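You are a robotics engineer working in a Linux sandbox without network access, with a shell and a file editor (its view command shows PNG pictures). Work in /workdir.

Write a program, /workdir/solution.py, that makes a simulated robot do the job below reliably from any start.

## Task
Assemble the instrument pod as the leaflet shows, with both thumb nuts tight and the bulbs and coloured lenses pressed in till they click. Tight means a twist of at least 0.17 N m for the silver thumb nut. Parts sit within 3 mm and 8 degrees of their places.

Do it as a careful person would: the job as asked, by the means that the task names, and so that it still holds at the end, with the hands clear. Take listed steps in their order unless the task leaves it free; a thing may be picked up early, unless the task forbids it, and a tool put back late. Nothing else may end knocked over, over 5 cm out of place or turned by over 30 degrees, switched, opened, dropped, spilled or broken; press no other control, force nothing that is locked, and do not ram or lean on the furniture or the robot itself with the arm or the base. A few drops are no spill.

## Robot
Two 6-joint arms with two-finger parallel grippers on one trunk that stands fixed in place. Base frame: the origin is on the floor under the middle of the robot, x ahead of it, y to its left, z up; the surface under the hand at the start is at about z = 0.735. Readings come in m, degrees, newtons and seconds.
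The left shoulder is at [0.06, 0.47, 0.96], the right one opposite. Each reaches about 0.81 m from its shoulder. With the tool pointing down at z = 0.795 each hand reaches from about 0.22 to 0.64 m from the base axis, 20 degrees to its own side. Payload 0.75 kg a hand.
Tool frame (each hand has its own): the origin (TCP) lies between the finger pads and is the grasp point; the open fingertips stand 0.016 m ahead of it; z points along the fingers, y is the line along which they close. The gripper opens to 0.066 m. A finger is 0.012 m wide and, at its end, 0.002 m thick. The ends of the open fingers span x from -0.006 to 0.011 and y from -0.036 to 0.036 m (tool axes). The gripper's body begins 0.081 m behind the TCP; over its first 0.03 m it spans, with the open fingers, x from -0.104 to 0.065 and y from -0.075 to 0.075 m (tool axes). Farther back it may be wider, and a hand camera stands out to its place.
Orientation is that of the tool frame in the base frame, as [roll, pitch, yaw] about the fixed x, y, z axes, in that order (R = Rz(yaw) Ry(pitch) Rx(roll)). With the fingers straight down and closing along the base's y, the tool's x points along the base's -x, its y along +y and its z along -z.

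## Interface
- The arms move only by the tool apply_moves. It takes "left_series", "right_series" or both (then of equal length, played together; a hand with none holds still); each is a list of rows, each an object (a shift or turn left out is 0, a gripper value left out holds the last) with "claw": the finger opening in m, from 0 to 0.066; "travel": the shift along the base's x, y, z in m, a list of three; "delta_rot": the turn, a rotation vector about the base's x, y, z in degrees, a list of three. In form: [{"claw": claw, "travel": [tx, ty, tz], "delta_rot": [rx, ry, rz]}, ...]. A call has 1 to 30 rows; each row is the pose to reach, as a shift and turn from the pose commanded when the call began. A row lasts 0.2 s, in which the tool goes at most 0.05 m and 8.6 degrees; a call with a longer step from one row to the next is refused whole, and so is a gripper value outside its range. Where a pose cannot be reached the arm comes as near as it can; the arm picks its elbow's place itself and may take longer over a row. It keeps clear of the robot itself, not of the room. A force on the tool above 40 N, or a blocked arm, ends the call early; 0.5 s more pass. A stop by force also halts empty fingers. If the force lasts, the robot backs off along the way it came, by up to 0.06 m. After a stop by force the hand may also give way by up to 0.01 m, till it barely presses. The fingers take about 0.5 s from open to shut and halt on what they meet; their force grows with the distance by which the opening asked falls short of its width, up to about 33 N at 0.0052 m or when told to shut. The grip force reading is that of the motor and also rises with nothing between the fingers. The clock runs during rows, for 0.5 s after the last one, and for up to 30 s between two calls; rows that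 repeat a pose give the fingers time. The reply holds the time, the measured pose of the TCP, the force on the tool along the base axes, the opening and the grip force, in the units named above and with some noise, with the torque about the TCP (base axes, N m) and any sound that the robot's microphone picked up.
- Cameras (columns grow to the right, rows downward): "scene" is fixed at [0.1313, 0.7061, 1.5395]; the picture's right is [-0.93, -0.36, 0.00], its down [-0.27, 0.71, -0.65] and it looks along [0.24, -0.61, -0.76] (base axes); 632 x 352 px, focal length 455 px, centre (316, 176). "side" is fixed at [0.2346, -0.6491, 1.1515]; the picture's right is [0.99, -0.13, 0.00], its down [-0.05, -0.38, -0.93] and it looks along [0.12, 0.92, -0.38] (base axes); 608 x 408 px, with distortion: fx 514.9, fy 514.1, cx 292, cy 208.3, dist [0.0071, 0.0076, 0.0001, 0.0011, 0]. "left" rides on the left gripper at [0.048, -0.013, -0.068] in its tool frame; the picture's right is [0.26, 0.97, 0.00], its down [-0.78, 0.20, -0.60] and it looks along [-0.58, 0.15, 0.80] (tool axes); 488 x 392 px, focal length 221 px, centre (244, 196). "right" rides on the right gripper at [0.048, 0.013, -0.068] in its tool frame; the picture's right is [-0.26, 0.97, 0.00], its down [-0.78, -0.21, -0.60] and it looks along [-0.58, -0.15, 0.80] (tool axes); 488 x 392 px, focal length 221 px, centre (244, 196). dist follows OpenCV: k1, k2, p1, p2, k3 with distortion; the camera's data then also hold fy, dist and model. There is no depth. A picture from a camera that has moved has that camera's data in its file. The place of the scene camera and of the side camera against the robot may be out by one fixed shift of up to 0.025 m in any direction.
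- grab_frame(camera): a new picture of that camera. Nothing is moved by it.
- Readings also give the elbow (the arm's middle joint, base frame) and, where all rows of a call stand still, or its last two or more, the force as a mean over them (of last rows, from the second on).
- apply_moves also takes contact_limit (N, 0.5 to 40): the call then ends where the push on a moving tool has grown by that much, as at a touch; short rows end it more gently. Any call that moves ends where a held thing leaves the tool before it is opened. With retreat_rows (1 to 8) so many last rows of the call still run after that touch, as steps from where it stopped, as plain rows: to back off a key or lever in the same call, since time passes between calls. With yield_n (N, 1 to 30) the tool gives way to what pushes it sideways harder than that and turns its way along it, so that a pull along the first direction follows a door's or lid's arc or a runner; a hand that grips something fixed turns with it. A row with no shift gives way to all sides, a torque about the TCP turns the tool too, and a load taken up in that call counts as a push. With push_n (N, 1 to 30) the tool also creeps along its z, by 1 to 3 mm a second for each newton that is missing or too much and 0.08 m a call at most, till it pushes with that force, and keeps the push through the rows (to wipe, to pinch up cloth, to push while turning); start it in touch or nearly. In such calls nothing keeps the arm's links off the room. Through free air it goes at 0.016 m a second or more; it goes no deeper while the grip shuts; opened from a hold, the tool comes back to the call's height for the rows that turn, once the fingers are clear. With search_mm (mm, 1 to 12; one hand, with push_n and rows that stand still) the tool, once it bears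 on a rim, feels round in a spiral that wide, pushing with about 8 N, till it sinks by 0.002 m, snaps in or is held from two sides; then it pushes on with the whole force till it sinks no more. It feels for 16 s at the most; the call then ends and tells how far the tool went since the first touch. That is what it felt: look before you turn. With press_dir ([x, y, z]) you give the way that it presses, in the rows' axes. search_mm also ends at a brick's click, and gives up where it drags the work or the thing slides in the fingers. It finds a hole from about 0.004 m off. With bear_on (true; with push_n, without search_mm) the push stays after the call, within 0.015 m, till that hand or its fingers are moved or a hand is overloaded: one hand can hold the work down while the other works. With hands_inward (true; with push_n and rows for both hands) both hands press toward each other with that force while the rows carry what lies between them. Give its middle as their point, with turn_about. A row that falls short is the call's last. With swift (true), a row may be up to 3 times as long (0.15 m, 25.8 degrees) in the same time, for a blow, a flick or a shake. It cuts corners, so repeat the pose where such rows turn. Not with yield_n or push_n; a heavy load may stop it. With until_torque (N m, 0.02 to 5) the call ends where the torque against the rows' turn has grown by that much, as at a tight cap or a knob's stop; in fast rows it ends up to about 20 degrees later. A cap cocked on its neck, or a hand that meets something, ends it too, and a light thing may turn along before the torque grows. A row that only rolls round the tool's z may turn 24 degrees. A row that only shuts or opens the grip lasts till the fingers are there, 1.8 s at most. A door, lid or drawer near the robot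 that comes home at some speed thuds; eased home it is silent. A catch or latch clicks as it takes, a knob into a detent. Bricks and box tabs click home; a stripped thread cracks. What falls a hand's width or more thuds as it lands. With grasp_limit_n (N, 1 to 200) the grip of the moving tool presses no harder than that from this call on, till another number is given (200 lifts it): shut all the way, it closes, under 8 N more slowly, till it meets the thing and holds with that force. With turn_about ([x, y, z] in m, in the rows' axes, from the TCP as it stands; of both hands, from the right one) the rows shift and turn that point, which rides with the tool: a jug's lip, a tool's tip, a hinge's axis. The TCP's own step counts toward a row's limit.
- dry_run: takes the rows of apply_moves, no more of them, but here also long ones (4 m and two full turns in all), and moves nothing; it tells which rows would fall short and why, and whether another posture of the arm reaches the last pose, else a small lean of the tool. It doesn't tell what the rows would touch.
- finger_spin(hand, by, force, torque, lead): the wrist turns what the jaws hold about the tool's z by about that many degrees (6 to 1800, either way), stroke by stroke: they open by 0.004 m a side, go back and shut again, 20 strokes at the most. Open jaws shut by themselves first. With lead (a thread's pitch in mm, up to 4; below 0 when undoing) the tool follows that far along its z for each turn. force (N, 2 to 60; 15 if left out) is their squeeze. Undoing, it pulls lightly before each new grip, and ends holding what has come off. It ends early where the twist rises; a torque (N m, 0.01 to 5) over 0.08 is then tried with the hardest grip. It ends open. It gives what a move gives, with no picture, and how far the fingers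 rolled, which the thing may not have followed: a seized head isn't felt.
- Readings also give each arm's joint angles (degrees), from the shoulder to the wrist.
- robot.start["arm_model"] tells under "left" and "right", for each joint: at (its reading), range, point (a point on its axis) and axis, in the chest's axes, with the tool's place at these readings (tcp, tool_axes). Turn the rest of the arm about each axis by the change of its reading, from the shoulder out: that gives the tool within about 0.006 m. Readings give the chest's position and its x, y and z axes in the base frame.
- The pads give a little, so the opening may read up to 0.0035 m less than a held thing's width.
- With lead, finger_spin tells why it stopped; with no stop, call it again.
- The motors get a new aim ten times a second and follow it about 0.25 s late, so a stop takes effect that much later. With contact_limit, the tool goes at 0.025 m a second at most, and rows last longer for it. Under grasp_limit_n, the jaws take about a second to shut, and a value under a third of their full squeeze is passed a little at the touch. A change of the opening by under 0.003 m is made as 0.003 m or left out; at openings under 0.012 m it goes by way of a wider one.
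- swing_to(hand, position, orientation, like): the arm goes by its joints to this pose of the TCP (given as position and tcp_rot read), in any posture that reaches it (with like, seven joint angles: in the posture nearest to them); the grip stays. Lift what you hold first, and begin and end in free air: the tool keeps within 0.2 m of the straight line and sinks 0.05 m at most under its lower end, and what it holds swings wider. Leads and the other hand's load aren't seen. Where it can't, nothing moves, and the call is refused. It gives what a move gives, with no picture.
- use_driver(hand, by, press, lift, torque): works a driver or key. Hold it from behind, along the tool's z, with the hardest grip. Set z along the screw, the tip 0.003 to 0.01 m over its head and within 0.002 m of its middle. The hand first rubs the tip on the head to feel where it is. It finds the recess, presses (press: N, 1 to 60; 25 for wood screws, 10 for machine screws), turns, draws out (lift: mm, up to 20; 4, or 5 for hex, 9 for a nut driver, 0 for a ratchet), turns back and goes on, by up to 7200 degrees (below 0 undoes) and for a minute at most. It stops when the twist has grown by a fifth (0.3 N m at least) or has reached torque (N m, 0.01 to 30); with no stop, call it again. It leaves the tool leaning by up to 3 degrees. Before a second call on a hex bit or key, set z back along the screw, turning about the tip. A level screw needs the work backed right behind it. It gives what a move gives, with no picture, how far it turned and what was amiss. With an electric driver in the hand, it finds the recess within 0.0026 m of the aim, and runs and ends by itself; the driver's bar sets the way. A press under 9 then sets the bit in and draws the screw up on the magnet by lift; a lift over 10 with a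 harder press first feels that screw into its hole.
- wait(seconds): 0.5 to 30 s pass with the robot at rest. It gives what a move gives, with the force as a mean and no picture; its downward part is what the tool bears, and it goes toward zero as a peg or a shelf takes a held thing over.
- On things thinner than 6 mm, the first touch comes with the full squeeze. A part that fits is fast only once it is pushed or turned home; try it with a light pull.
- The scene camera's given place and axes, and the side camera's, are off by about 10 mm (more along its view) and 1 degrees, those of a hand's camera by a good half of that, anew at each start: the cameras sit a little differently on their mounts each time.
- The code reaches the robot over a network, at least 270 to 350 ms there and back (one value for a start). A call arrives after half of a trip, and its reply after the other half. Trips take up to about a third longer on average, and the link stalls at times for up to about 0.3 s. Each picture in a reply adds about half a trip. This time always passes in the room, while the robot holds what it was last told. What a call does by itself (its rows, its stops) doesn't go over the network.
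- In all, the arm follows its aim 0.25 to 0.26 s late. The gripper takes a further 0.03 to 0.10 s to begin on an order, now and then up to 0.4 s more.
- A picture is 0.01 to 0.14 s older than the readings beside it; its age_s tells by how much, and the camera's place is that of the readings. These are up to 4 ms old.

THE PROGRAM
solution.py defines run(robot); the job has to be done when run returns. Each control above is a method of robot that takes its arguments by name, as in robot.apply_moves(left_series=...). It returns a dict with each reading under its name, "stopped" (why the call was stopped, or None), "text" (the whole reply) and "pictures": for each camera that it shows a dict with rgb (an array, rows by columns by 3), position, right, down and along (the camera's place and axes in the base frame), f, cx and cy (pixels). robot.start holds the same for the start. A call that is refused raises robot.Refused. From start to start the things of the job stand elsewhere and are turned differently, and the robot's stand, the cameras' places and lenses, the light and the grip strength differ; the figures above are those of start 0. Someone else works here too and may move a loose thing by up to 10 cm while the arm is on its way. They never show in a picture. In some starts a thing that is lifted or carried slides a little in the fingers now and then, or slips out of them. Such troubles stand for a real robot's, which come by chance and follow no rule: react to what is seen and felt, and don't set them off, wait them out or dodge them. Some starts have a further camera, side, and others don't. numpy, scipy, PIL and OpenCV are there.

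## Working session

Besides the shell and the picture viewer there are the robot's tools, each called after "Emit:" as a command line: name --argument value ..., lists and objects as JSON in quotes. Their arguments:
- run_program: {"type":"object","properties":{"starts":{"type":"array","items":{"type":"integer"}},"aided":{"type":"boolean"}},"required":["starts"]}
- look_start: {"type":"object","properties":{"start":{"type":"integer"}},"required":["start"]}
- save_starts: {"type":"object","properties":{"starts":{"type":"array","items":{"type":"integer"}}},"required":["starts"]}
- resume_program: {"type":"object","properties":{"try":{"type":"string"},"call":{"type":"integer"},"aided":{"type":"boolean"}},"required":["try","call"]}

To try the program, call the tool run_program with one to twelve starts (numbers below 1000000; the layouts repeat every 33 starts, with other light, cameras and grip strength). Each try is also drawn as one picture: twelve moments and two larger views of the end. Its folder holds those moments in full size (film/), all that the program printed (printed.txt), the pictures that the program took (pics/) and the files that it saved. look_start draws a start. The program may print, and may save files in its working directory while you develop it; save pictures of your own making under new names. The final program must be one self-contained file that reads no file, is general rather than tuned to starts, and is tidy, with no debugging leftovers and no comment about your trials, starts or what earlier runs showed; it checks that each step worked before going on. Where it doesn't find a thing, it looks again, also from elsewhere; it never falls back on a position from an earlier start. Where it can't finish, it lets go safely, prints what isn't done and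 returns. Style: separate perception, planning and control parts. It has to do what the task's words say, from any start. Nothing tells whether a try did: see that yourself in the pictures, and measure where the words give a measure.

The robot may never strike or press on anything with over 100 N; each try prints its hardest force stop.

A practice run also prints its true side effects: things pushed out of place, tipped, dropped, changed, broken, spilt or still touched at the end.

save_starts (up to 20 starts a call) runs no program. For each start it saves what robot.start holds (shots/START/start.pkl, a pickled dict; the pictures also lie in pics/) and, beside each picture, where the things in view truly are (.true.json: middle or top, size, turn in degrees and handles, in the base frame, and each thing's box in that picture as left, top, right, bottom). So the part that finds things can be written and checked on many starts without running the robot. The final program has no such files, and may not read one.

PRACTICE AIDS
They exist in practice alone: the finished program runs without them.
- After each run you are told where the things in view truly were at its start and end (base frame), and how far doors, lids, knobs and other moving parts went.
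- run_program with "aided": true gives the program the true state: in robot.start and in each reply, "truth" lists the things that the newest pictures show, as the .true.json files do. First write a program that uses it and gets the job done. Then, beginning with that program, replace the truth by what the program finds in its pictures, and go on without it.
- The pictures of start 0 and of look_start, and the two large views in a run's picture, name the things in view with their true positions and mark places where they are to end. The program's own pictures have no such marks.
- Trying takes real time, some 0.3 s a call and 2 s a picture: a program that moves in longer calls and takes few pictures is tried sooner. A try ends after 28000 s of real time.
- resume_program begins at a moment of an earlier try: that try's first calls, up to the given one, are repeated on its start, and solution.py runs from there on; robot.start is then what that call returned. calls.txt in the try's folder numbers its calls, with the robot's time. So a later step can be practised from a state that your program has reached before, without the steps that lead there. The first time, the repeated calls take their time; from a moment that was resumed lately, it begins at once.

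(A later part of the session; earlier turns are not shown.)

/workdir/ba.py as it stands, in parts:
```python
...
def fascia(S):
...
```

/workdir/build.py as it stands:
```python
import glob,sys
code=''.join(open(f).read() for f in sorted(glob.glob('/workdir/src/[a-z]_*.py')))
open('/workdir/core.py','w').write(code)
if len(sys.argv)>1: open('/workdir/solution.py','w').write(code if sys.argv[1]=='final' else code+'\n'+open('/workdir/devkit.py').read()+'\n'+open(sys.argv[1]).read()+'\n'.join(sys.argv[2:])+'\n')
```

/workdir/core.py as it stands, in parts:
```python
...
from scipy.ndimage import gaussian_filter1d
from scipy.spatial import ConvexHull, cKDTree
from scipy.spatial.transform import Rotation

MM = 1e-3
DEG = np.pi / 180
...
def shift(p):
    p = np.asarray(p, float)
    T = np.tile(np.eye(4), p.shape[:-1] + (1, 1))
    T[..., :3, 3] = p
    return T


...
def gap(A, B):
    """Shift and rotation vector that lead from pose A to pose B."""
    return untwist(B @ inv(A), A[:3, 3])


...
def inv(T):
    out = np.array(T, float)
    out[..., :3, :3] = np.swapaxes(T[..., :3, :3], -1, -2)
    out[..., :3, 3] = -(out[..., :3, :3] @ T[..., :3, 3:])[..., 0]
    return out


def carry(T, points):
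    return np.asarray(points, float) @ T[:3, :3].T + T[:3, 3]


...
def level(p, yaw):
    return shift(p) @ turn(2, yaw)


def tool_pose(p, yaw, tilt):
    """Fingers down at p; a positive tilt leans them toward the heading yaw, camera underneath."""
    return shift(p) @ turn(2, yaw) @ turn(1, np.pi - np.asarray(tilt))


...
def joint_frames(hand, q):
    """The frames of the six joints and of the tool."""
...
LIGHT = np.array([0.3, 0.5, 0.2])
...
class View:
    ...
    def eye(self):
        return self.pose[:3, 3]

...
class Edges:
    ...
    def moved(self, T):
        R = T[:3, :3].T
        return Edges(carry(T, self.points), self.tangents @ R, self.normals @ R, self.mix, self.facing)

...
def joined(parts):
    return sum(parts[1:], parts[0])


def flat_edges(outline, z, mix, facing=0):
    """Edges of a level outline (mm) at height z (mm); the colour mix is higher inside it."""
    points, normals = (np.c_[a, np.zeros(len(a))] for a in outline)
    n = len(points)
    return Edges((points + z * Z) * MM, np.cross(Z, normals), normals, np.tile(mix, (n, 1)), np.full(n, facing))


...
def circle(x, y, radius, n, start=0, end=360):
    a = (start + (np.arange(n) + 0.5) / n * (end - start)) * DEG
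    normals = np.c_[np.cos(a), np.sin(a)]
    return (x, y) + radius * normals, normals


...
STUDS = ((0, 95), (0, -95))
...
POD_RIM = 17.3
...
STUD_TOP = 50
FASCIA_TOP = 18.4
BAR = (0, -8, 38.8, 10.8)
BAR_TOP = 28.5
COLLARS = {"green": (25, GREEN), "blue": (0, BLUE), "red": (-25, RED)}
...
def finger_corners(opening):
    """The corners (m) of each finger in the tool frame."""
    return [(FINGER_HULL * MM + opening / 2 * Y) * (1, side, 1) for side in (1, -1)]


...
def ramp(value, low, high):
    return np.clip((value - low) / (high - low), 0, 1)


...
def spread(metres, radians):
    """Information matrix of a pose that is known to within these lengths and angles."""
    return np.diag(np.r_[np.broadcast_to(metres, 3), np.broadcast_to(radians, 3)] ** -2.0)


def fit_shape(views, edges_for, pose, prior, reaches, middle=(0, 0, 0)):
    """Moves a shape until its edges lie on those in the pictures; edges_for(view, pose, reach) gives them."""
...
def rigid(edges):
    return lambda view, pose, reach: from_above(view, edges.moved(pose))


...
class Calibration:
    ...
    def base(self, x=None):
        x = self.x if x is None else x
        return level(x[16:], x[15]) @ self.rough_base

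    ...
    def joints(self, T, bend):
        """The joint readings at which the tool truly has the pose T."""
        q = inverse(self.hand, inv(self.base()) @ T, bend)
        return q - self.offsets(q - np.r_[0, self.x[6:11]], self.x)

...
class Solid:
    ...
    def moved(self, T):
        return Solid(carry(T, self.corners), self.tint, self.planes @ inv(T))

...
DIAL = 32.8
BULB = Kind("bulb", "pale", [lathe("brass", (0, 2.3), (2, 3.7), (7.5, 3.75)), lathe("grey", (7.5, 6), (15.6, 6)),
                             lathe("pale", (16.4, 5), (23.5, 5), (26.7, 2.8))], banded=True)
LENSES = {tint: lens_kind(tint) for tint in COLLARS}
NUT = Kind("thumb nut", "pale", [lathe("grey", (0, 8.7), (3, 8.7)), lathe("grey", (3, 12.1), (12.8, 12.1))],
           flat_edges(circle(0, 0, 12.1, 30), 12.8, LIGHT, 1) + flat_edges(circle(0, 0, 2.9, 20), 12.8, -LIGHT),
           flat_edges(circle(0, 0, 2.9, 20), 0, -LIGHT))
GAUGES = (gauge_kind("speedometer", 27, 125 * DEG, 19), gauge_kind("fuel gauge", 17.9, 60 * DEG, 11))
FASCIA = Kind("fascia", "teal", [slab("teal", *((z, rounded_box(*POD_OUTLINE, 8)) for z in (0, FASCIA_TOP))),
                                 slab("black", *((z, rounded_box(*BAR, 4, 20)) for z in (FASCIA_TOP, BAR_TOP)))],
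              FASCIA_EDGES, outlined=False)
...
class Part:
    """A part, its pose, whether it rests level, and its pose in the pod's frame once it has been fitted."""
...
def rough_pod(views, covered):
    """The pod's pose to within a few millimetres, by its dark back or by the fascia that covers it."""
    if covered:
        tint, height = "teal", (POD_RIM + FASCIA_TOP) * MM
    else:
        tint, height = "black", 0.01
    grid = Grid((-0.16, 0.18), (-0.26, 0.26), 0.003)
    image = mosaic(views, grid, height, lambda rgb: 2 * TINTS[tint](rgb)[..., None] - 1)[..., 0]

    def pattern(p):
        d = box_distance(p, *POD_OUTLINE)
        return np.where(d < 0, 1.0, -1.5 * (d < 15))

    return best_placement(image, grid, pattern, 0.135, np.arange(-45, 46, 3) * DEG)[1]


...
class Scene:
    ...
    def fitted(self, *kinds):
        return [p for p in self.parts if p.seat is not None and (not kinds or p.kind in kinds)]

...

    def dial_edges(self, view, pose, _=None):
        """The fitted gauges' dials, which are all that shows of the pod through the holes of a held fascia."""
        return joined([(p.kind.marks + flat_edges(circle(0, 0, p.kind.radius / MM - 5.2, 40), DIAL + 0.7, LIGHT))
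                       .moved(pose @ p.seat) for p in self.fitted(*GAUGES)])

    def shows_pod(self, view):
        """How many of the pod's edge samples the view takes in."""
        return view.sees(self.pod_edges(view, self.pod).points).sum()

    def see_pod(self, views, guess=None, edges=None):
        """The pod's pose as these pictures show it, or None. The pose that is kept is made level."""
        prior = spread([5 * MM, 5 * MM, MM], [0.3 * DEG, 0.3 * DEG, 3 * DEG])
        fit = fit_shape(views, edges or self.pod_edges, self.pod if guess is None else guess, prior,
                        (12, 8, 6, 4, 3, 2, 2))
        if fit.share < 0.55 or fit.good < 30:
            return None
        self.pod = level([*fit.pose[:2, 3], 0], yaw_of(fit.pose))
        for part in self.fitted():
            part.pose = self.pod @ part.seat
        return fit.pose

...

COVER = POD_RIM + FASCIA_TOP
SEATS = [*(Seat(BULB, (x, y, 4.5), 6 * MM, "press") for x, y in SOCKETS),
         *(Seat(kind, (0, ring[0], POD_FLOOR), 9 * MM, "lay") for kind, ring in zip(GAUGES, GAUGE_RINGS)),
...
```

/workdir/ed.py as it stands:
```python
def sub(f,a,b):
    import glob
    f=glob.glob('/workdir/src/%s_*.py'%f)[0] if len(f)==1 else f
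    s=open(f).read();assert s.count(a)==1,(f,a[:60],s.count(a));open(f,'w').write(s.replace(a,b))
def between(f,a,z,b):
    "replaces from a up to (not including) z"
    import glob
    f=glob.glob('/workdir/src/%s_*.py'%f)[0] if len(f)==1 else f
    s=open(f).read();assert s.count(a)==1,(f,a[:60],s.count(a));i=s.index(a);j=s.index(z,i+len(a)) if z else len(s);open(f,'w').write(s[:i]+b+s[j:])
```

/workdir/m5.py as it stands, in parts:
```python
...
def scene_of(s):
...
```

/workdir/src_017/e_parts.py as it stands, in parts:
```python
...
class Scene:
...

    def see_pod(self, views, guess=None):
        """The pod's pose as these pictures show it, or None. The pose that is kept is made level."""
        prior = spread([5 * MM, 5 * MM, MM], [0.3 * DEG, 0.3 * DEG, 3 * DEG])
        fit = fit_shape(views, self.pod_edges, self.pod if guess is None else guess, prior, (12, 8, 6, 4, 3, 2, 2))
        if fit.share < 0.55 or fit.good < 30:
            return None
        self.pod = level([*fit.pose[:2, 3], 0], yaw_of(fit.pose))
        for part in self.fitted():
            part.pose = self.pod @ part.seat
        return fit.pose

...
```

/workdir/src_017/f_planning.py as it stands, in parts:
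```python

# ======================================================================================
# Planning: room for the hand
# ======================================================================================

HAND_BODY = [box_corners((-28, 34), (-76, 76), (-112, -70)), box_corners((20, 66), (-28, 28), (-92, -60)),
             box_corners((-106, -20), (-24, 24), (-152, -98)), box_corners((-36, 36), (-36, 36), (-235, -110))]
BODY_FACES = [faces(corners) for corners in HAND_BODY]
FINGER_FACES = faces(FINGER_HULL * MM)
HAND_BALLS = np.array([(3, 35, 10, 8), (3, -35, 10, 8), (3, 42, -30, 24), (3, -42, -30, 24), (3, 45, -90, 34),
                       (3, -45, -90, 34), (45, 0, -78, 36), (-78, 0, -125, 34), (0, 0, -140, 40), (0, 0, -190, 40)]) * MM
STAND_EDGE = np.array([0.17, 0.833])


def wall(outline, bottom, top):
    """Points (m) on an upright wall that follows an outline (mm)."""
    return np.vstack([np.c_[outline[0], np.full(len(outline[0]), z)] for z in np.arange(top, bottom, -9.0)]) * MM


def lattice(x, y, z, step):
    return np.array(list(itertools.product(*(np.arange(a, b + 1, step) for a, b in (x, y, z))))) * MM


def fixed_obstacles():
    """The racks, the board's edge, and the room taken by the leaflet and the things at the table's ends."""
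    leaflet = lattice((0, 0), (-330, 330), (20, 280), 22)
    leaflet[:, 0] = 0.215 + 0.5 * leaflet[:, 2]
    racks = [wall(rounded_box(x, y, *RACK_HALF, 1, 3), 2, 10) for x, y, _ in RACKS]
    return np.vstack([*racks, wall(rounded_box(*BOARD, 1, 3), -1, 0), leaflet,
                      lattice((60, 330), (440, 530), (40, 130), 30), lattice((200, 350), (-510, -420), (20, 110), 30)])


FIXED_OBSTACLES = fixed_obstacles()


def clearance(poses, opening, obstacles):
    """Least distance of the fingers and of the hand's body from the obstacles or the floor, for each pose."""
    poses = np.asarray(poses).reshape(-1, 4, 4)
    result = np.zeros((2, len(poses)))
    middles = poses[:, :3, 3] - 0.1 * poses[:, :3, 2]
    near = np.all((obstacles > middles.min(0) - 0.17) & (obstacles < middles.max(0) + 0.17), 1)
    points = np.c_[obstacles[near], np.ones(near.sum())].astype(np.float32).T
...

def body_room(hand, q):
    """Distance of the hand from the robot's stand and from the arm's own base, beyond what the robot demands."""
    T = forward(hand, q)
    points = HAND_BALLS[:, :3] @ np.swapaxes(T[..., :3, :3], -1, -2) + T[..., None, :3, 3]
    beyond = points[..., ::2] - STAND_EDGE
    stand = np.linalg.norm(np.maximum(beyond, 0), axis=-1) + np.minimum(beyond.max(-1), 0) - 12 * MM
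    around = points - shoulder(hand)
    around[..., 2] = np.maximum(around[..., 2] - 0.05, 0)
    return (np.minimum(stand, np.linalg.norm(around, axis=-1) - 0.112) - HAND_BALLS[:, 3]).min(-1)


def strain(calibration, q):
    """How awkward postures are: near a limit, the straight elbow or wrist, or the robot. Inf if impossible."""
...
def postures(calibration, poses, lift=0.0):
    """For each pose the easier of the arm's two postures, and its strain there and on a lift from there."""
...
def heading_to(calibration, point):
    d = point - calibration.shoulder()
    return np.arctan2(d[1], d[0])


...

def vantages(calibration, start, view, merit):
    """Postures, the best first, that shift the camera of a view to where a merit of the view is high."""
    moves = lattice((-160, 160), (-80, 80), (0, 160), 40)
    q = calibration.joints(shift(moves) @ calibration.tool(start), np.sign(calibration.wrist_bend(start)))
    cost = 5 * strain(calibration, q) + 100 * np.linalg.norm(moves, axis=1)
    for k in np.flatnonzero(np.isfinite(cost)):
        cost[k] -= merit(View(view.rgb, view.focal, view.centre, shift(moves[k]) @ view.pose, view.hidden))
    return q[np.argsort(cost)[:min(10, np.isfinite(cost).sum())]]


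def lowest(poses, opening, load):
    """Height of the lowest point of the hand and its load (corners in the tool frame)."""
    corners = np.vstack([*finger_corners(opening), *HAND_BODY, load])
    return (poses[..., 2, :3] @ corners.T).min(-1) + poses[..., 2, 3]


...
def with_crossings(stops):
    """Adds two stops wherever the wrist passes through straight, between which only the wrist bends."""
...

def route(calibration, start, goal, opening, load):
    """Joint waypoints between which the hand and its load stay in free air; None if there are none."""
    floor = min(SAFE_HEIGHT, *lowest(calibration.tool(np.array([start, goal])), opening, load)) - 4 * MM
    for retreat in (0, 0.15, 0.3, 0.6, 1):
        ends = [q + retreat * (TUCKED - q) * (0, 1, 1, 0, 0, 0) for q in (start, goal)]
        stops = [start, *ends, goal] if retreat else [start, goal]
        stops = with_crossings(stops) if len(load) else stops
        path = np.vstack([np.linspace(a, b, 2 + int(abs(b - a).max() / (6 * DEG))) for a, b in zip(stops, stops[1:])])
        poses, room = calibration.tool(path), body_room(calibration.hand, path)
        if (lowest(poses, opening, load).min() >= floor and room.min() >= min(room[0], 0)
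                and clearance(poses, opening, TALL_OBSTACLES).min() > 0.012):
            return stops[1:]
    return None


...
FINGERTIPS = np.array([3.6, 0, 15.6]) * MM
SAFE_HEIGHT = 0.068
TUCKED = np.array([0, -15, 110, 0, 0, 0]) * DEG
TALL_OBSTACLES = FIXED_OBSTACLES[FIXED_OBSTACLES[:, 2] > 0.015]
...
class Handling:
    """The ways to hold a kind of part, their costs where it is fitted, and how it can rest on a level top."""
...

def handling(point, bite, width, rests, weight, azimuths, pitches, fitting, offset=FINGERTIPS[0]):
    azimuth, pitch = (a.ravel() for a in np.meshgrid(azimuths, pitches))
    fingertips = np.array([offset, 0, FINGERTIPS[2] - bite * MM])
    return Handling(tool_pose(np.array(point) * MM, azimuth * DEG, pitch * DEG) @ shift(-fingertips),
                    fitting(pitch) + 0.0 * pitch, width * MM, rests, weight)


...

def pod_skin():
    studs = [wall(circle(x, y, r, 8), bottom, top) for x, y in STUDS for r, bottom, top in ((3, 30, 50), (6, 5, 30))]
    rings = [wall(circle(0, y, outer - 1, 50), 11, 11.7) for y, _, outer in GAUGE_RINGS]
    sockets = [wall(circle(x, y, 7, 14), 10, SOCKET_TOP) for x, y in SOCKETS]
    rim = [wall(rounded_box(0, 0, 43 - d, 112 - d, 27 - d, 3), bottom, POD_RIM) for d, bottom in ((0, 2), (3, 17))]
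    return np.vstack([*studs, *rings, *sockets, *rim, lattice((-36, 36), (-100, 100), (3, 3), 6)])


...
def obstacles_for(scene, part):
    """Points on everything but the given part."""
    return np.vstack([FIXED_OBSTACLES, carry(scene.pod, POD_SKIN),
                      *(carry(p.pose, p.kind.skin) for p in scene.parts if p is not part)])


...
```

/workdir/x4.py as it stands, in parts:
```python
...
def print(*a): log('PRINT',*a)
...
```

```bash
cd /workdir && cat > a.py <<'E'
from ed import *
# ---------------- perception: dials are only a check
between('e','    def dial_edges(self, view, pose, _=None):','    def shows_pod(','''    def dials_in_place(self, view):
        """Checks the pod's place by the gauges' dials, all that shows of it through the holes of a held fascia."""
        dials = joined([(p.kind.marks + flat_edges(circle(0, 0, p.kind.radius / MM - 5.2, 40), DIAL + 0.7, LIGHT))
                        .moved(p.seat) for p in self.fitted(*GAUGES)])
        fit = fit_shape([view], rigid(dials), self.pod, spread([5 * MM, 5 * MM, 0.3 * MM], 0.2 * DEG), (9, 6, 4, 3, 2))
        return fit.expected < 20 or (fit.share > 0.45 and np.linalg.norm(gap(self.pod, fit.pose)[:2]) < 6 * MM)

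''')
between('e','    def see_pod(','        if fit.share < 0.55','''    def see_pod(self, views, guess=None):
        """The pod's pose as these pictures show it, or None. The pose that is kept is made level."""
        prior = spread([5 * MM, 5 * MM, MM], [0.3 * DEG, 0.3 * DEG, 3 * DEG])
        fit = fit_shape(views, self.pod_edges, self.pod if guess is None else guess, prior, (12, 8, 6, 4, 3, 2, 2))
''')
# ---------------- planning
sub('a','from scipy.spatial import ConvexHull, cKDTree\n','from scipy.spatial import ConvexHull, cKDTree\nfrom scipy.spatial.distance import cdist\n')
between('f','def body_room(hand, q):','    beyond = points','''def arm_balls(hand, q):
    """The middles of balls round the hand and the forearm, in the robot's frame."""
    frames = joint_frames(hand, q)
    elbow, wrist, tool = frames[2][..., None, :3, 3], frames[3][..., None, :3, 3], frames[-1]
    return np.concatenate([HAND_BALLS[:, :3] @ np.swapaxes(tool[..., :3, :3], -1, -2) + tool[..., None, :3, 3],
                           wrist + (elbow - wrist) * np.linspace(0.2, 1, 5)[:, None]], -2)


def arms_apart(balls, others):
    """For each posture of one arm, its least distance from the other arm in any of its postures."""
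    radii = np.r_[HAND_BALLS[:, 3], [0.05] * 5]
    distances = cdist(balls.reshape(-1, 3), others.reshape(-1, 3)) - np.resize(radii, others.size // 3)
    return (distances.min(1).reshape(balls.shape[:-1]) - radii).min(-1)


def body_room(hand, q):
    """Distance of the hand from the robot's stand and from the arm's own base, beyond what the robot demands."""
    points = arm_balls(hand, q)[..., :len(HAND_BALLS), :]
''')
between('f','def vantages(','def lowest(','')
between('f','def route(','# =====','''def route(calibration, start, goal, opening, load, other_arm):
    """Joint waypoints between which the hand and its load stay in free air; None if there are none."""
    floor = min(SAFE_HEIGHT, *lowest(calibration.tool(np.array([start, goal])), opening, load)) - 4 * MM
    for retreat in (0, 0.15, 0.3, 0.6, 1):
        ends = [q + retreat * (TUCKED - q) * (0, 1, 1, 0, 0, 0) for q in (start, goal)]
        stops = [start, *ends, goal] if retreat else [start, goal]
        stops = with_crossings(stops) if len(load) else stops
        path = np.vstack([np.linspace(a, b, 2 + int(abs(b - a).max() / (6 * DEG))) for a, b in zip(stops, stops[1:])])
        poses, room = calibration.tool(path), body_room(calibration.hand, path)
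        apart = arms_apart(arm_balls(calibration.hand, path), other_arm)
        if (lowest(poses, opening, load).min() >= floor and room.min() >= min(room[0], 0)
                and apart.min() >= min(apart[0], ARM_GAP) and clearance(poses, opening, TALL_OBSTACLES).min() > 0.012):
            return stops[1:]
    return None


''')
sub('f','STAND_EDGE = np.array([0.17, 0.833])\n','STAND_EDGE = np.array([0.17, 0.833])\nARM_GAP = 0.02\n')
between('f','def handling(','def pod_skin','''def grip_at(point, bite, azimuth=0, pitch=0, offset=FINGERTIPS[0]):
    """The tool's pose in a part's frame when the fingertips reach past a point by the bite (mm, degrees)."""
    fingertips = np.array([offset, 0, FINGERTIPS[2] - bite * MM])
    return tool_pose(np.array(point) * MM, azimuth * DEG, pitch * DEG) @ shift(-fingertips)


def handling(point, bite, width, rests, weight, azimuths, pitches, steepest):
    """At the pod the camera should look down on the part, which it does at a negative pitch."""
    azimuth, pitch = (a.ravel() for a in np.meshgrid(azimuths, pitches))
    fitting = np.where(abs(pitch) <= steepest, 0.3 * ((pitch + 15) / 45) ** 2 + 2 * ramp(pitch, 0, 30), np.inf)
    return Handling(grip_at(point, bite, azimuth, pitch), fitting, width * MM, rests, weight)


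def peg_handling(kind):
    return handling((0, 0, 13.5), 2, 2 * kind.radius / MM, [kind.lying], 0.05, [0], np.arange(-150, 151, 7.5), 55)


def gauge_handling(kind, bite, weight):
    return handling((0, 0, 26), bite, 2 * kind.radius / MM, [np.eye(4)], weight, np.arange(0, 360, 15),
                    np.arange(-45, 46, 15), 45)


HANDLING = {
    **{kind: peg_handling(kind) for kind in (BULB, *LENSES.values())},
    GAUGES[0]: gauge_handling(GAUGES[0], 7, 1.0),
    GAUGES[1]: gauge_handling(GAUGES[1], 11, 0.5),
    NUT: handling((0, 0, 8), 3.5, 24.5, [np.eye(4), NUT.lying], 0.3, [0], np.arange(-180, 180, 7.5), 45),
    FASCIA: handling((*BAR[:2], 25), 3, 2 * BAR[3], [np.eye(4)], 1.0, [0, 180], np.arange(-45, 46, 7.5), 45),
}


''')
open('/workdir/src/f_planning.py','a').write('''

# ======================================================================================
# Planning: one hand turns a nut while the other holds the pod down
# ======================================================================================

STROKE = 160 * DEG
TURNING_GRIP = grip_at((0, 0, 10), 3.5, offset=0)
TURNING_OPENING = 0.036
BRACE_SPOTS = np.array([(x * side, y, COVER) for side in (1, -1)
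                        for x, y in ((22, 92), (30, 78), (35, 20), (30, -30), (31, -53), (28, -75), (22, -92))]) * MM


@dataclass
class Teamwork:
    """The hand that turns a nut, by index, with its pose at the start of a stroke, and the other hand's pose."""
    hand: int
    tool: np.ndarray
    brace: np.ndarray
    cost: float


def stroke_postures(calibration, nut):
    """Joint angles from the start of a stroke to its end."""
    q = calibration.joints(level(nut, 0) @ TURNING_GRIP, 1)
    return np.array([np.r_[q[:5], roll] for roll in np.linspace(-STROKE, STROKE, 13)])


def plan_brace(calibration, pod, nut, other_arm, obstacles):
    """The cost and the best pose of shut fingers that press on the fascia, far from the nut and the other arm."""
    spots, yaws, tilts = np.meshgrid(np.arange(len(BRACE_SPOTS)), np.arange(-90, 91, 15), np.arange(-45, 46, 15))
    spots, yaws, tilts = carry(pod, BRACE_SPOTS[spots.ravel()]), yaws.ravel() * DEG, tilts.ravel() * DEG
    poses = tool_pose(spots, heading_to(calibration, pod[:3, 3]) + yaws, tilts) @ shift(-FINGERTIPS)
    tips = (poses[:, 2, :3] @ finger_corners(0)[0].T).min(1) + poses[:, 2, 3]
    poses = shift((COVER * MM - tips)[:, None] * Z) @ poses
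    q, cost = postures(calibration, poses, 0.035)
    lever = np.linalg.norm(spots - nut, axis=1)
    usable = np.flatnonzero(np.isfinite(cost) & (lever > 0.05))
    if len(usable):
        apart = arms_apart(arm_balls(calibration.hand, q[usable]), other_arm)
        cost = (cost + 3 * ramp(lever, 0.17, 0.05) + 0.5 * tilts ** 2 + 0.1 * yaws ** 2)[usable]
        cost += np.where(apart > ARM_GAP + 5 * MM, 3 * ramp(apart, 0.06, ARM_GAP) ** 2, np.inf)
        raised = obstacles[obstacles[:, 2] > (COVER + 2) * MM]
        for k in np.argsort(cost)[:min(40, np.isfinite(cost).sum())]:
            pose = poses[usable[k]]
            if clearance(pose, 0, raised)[0, 0] > 3 * MM and clearance(pose, 0, obstacles)[1, 0] > 8 * MM:
                return cost[k], pose
    return np.inf, None


def plan_teamwork(calibrations, pod, nut, obstacles):
    """The best way for the two hands to tighten the nut at a place, or None."""
    options = []
    for hand, (worker, helper) in enumerate((calibrations, calibrations[::-1])):
        q = stroke_postures(worker, nut)
        cost = strain(worker, q[1:-1]).max()
        if np.isfinite(cost) and clearance(worker.tool(q), TURNING_OPENING, TALL_OBSTACLES).min() > 0.01:
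            more, brace = plan_brace(helper, pod, nut, arm_balls(worker.hand, q), obstacles)
            if brace is not None:
                options.append(Teamwork(hand, worker.tool(q[0]), brace, cost + more))
    return min(options, key=lambda option: option.cost, default=None)
''')
sub('c','FASCIA_TOP = 18.4\n','FASCIA_TOP = 18.4\nCOVER = POD_RIM + FASCIA_TOP\n')
sub('e','tint, height = "teal", (POD_RIM + FASCIA_TOP) * MM','tint, height = "teal", COVER * MM')
sub('h','COVER = POD_RIM + FASCIA_TOP\n','')
E
python3 a.py; python3 build.py; cat > m9.py <<'E'
from m5 import *
for s in range(33):
    sc,cals=scene_of(s);out=[];t0=time.time()
    for p in sc.parts:
        if p.kind is FASCIA: p.pose=p.seat=shift(POD_RIM*MM*Z)
    sc.parts=[p for p in sc.parts if p.kind is FASCIA or 'lens' in p.kind.name]+[Part(NUT,shift([0,y*MM,COVER*MM])) for _,y in STUDS]
    for x,y in STUDS:
        nut=np.array([x,y,COVER])*MM;t=plan_teamwork(cals,np.eye(4),nut,obstacles_for(sc,None))
        if t is None: out.append('NONE q2=%s'%[(stroke_postures(c,nut)[0,2]/DEG).round() for c in cals]);continue
        h=cals[1-t.hand];q=postures(h,t.brace[None],.035)[0]
        out.append('%s c%.1f q2=%.0f brace%s t%.0f gap%.0f'%('LR'[t.hand],t.cost,stroke_postures(cals[t.hand],nut)[0,2]/DEG,(carry(t.brace,FINGERTIPS)[:2]/MM).round(),np.arccos(-t.brace[2,2])/DEG,arms_apart(arm_balls(h.hand,q),arm_balls(cals[t.hand].hand,stroke_postures(cals[t.hand],nut)))[0]/MM))
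    print(s,(inv(cals[0].base())[:2,3]/MM).round(),*['%-50s'%o for o in out],flush=True)
E
time python3 m9.py
```

```text
0 [393. 124.] L c0.4 q2=103 brace[ 22. -92.] t45 gap85           NONE q2=[np.float64(59.0), np.float64(26.0)]      
1 [365. -30.] L c0.4 q2=77 brace[ 28. -75.] t45 gap69            R c0.4 q2=92 brace[30. 78.] t45 gap72             
2 [465. -30.] L c0.8 q2=48 brace[ 28. -75.] t45 gap70            R c0.4 q2=68 brace[-30.  78.] t45 gap71           
3 [415. -80.] L c1.0 q2=46 brace[ 28. -75.] t45 gap69            R c0.4 q2=91 brace[30. 78.] t45 gap73             
4 [415.  20.] L c0.4 q2=79 brace[ 28. -75.] t45 gap70            R c0.4 q2=68 brace[30. 78.] t45 gap73             
5 [475. 181.] L c0.7 q2=93 brace[-22. -92.] t45 gap68            NONE q2=[np.float64(51.0), np.float64(nan)]       
6 [357. -17.] L c0.4 q2=83 brace[ 28. -75.] t45 gap69            R c0.4 q2=90 brace[30. 78.] t45 gap72             
7 [368. 108.] L c0.4 q2=106 brace[ 28. -75.] t45 gap72           R c0.8 q2=48 brace[22. 92.] t30 gap54             
8 [365. 120.] L c0.4 q2=109 brace[ 28. -75.] t45 gap71           R c1.2 q2=43 brace[22. 92.] t30 gap54             
9 [415. -80.] L c1.0 q2=46 brace[ 28. -75.] t45 gap69            R c0.4 q2=91 brace[30. 78.] t45 gap73             
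10 [415.  94.] L c0.4 q2=94 brace[-22. -92.] t45 gap63            R c1.9 q2=37 brace[30. 78.] t45 gap72             
11 [413. 145.] L c0.4 q2=102 brace[-22. -92.] t45 gap86           NONE q2=[np.float64(61.0), np.float64(nan)]       
12 [363.  17.] L c0.4 q2=90 brace[ 28. -75.] t45 gap69            R c0.4 q2=80 brace[30. 78.] t45 gap72             
13 [415.  20.] L c0.4 q2=79 brace[ 28. -75.] t45 gap70            R c0.4 q2=68 brace[30. 78.] t45 gap73             
14 [482. -52.] NONE q2=[np.float64(26.0), np.float64(nan)]        R c0.4 q2=68 brace[-30.  78.] t45 gap71           
15 [423. -62.] L c0.6 q2=53 brace[ 28. -75.] t45 gap68            R c0.4 q2=85 brace[30. 78.] t45 gap73             
16 [420.  15.] L c0.4 q2=75 brace[ 28. -75.] t45 gap71            R c0.4 q2=69 brace[30. 78.] t45 gap72             
17 [414. 127.] L c0.4 q2=99 brace[ 22. -92.] t45 gap85            NONE q2=[np.float64(54.0), np.float64(nan)]       
18 [365.  70.] L c0.4 q2=100 brace[ 28. -75.] t45 gap70           R c0.4 q2=65 brace[22. 92.] t30 gap53             
19 [410. -34.] L c0.4 q2=66 brace[ 28. -75.] t45 gap69            R c0.4 q2=82 brace[30. 78.] t45 gap75             
20 [435.  33.] L c0.4 q2=77 brace[ 22. -92.] t45 gap87            R c0.5 q2=58 brace[30. 78.] t45 gap73             
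21 [403. -86.] L c0.9 q2=47 brace[ 22. -92.] t30 gap54            R c0.3 q2=95 brace[30. 78.] t45 gap74             
22 [415.  20.] L c0.4 q2=79 brace[ 28. -75.] t45 gap70            R c0.4 q2=68 brace[30. 78.] t45 gap73             
23 [409.  26.] L c0.4 q2=80 brace[ 28. -75.] t45 gap71            R c0.4 q2=69 brace[30. 78.] t45 gap72             
24 [308.  86.] L c0.4 q2=114 brace[ 28. -75.] t45 gap68           R c0.4 q2=70 brace[-22.  92.] t45 gap86           
25 [372. 164.] L c0.4 q2=114 brace[-22. -92.] t45 gap85           NONE q2=[np.float64(76.0), np.float64(nan)]       
26 [407.  41.] L c0.4 q2=85 brace[ 22. -92.] t45 gap87            R c0.4 q2=64 brace[30. 78.] t45 gap72             
27 [363. -21.] L c0.4 q2=81 brace[ 28. -75.] t45 gap69            R c0.4 q2=89 brace[30. 78.] t45 gap73             
28 [317. -32.] L c0.4 q2=86 brace[ 28. -75.] t45 gap69            R c0.4 q2=100 brace[30. 78.] t45 gap72            
29 [365.  70.] L c0.4 q2=100 brace[ 28. -75.] t45 gap70           R c0.4 q2=65 brace[22. 92.] t30 gap53             
30 [418.  60.] L c0.4 q2=87 brace[ 22. -92.] t45 gap87            R c0.6 q2=54 brace[30. 78.] t45 gap72             
31 [415.  20.] L c0.4 q2=79 brace[ 28. -75.] t45 gap70            R c0.4 q2=68 brace[30. 78.] t45 gap73             
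32 [415.  20.] L c0.4 q2=79 brace[ 28. -75.] t45 gap70            R c0.4 q2=68 brace[30. 78.] t45 gap73             
real	0m3.382s
user	0m3.449s
sys	0m0.100s
```

```bash
cd /workdir && awk -F'[][ ]' '$2>=277 && $2<=411' runs/017_start4/log.txt | grep "roll\|truth\|push" | sed 's/\[[0-9]* [0-9]*s\]//; s/truth nut//' | paste -sd' ' | sed 's/ roll/\nroll/g; s/  */ /g' | cut -c1-150
```

```text
 
roll -160..-80 q -80.7 z 61.0 tz 0.12 f [-2 -0 1] w 23.6 [-0 95 49] t0 y149; pod [2 -3] 1 
roll -80..0 q -0.4 z 60.7 tz 0.04 f [4 -4 4] w 23.6 [-0 95 49] t0 y69; pod [2 -3] 1 
roll 0..80 q 79.2 z 60.4 tz 0.13 f [4 -4 2] w 23.6 [-1 95 49] t0 y-9; pod [1 -3] 0 
roll 80..160 q 159.5 z 60.1 tz 0.07 f [-2 2 0] w 23.6 [1 95 49] t0 y-89; pod [0 -3] 0 push 0 [-0.3 0.4 0.1 0.1 0.1 -0.1] [-0 1 -0] 
roll -160..-80 q -80.3 z 61.2 tz 0.05 f [5 -4 3] w 23.6 [-1 95 48] t0 y-168; pod [1 -3] -1 
roll -80..0 q -0.8 z 60.9 tz 0.13 f [1 -1 -0] w 23.6 [-1 95 48] t0 y113; pod [0 -3] -1 
roll 0..80 q 79.3 z 60.6 tz 0.08 f [2 -3 1] w 23.6 [1 95 48] t0 y31; pod [0 -3] 0 
roll 80..160 q 159.6 z 60.6 tz 0.08 f [3 -3 4] w 23.6 [1 95 48] t0 y-49; pod [0 -2] 0 push 0 [-0.4 0.5 0.1 0.1 0.1 -0.1] [-4 3 1] 
roll -160..-80 q -80.6 z 58.4 tz 0.08 f [3 -2 2] w 23.4 [1 95 48] t0 y-129; pod [-1 -1] 0 
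roll -80..0 q -0.3 z 58.2 tz 0.08 f [2 -2 0] w 23.4 [-1 95 47] t0 y152; pod [-1 -1] -1 
roll 0..80 q 79.6 z 58.0 tz 0.14 f [2 -2 2] w 23.4 [0 95 47] t0 y72; pod [-2 -1] -1 
roll 80..160 q 159.6 z 57.7 tz 0.1 f [2 -2 3] w 23.4 [0 95 47] t0 y-8; pod [-2 0] -1 push 0 [-0.6 0.6 0.1 0.1 0.1 -0.1] [-4 2 -0] 
roll -160..-80 q -80.8 z 58.9 tz 0.14 f [-2 0 0] w 23.4 [-1 95 47] t0 y-87; pod [-2 0] -1 
roll -80..0 q -0.7 z 58.6 tz 0.13 f [-2 2 1] w 23.4 [0 95 47] t0 y-167; pod [-3 1] -1 
roll 0..80 q 79.4 z 58.3 tz 0.09 f [2 -3 2] w 23.4 [0 95 46] t0 y113; pod [-3 1] -1 
roll 80..160 q 159.6 z 58.1 tz 0.07 f [-1 2 1] w 23.4 [-0 95 46] t0 y34; pod [-3 1] -2 push 0 [-0.5 0.5 0.0 0.1 0.2 -0.1] [-3 4 -1] 
roll -160..-80 q -80.7 z 58.1 tz 0.08 f [-3 2 0] w 23.6 [-0 95 46] t0 y-45; pod [-4 2] -2 
roll -80..0 q -0.5 z 57.9 tz 0.13 f [-0 0 1] w 23.6 [-0 94 46] t0 y-125; pod [-4 3] -2 
roll 0..80 q 79.5 z 57.8 tz 0.13 f [-3 1 -0] w 23.6 [1 94 45] t0 y155; pod [-5 3] -2 
roll 80..160 q 159.5 z 57.3 tz 0.12 f [-3 1 -0] w 23.6 [1 95 45] t0 y76; pod [-5 3] -2 push 0 [0.1 -0.0 0.1 0.0 -0.0 -0.1] [2 -2 0] 
roll -160..-80 q -80.5 z 57.2 tz 0.09 f [-2 2 -0] w 23.8 [1 95 45] t0 y-4; pod [-5 3] -2 
roll -80..0 q -0.5 z 57.1 tz 0.15 f [-1 1 -0] w 23.8 [1 95 45] t0 y-84; pod [-5 4] -2 
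roll 0..80 q 79.2 z 56.9 tz 0.14 f [-3 3 -1] w 23.8 [-1 95 45] t0 y-162; pod [-5 4] -3 
roll 80..160 q 159.5 z 56.6 tz 0.15 f [1 -0 1] w 23.8 [0 95 44] t0 y118; pod [-5 3] -3 push 0 [-0.6 0.4 0.2 0.1 0.2 -0.2] [-3 3 -0] 
roll -160..-80 q -80.6 z 57.1 tz 0.16 f [-0 0 1] w 23.8 [0 95 44] t0 y38; pod [-5 3] -3 
roll -80..0 q -0.5 z 56.8 tz 0.1 f [1 -1 0] w 23.8 [0 95 44] t0 y-41; pod [-6 4] -3 
roll 0..80 q 79.4 z 56.6 tz 0.13 f [-3 3 -0] w 23.8 [-1 95 44] t0 y-121; pod [-6 4] -4 
roll 80..160 q 159.1 z 56.4 tz 0.2 f [-2 1 0] w 23.8 [-1 96 44] t0 y-129; pod [-92 72] -74 push 0 [-0.5 0.4 0.2 0.2 0.2 -0.2] [-4 4 -0] push 12 [0.2 -
roll -160..-157 q -157.7 z 55.9 tz 0.28 f [0 -1 9] w 23.8 [-1 96 44] t0 y-131; pod [-93 73] -74 
roll -157..-154 q -154.6 z 55.6 tz 0.28 f [-0 0 8] w 23.8 [-0 95 44] t0 y-132; pod [-94 77] -76 
roll -154..-151 q -151.4 z 55.6 tz 0.27 f [1 -2 8] w 23.8 [0 94 44] t0 y-133; pod [-94 79] -77 
roll -151..-148 q -148.2 z 55.3 tz 0.25 f [1 -1 7] w 23.8 [0 95 44] t0 y-134; pod [-95 82] -79 
roll -148..-145 q -145.3 z 55.3 tz 0.26 f [0 1 9] w 23.9 [-0 95 44] t0 y-134; pod [-96 85] -81 
roll -145..-142 q -142.8 z 55.0 tz 0.29 f [2 -2 11] w 23.8 [1 95 44] t0 y-134; pod [-96 86] -81 
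roll -142..-139 q -139.6 z 54.8 tz 0.23 f [2 -2 10] w 23.8 [0 95 44] t0 y-134; pod [-97 87] -82 
roll -139..-136 q -136.3 z 54.7 tz 0.23 f [1 -1 6] w 23.8 [0 95 44] t0 y-134; pod [-97 87] -82 
roll -136..-133 q -133.4 z 54.5 tz 0.22 f [0 -2 6] w 23.6 [0 95 44] t0 y-134; pod [-97 87] -82 
roll -133..-130 q -130.3 z 54.3 tz 0.22 f [1 -2 8] w 23.6 [-1 96 44] t0 y-134; pod [-98 89] -84 
roll -130..-127 q -127.6 z 54.3 tz 0.27 f [-0 0 7] w 23.6 [1 95 44] t0 y-134; pod [-99 94] -86 
roll -127..-124 q -124.7 z 54.1 tz 0.29 f [-1 -0 11] w 23.6 [0 95 44] t0 y-135; pod [-99 97] -88 
roll -125..-125 q -124.4 z 54.1 tz 0.02 f [-2 2 8] w 23.6 [0 95 44] t0 y-135; pod [-99 97] -88 push 0 [-0.7 0.4 0.3 0.1 0.1 0.0] [-4 3 -0]
```

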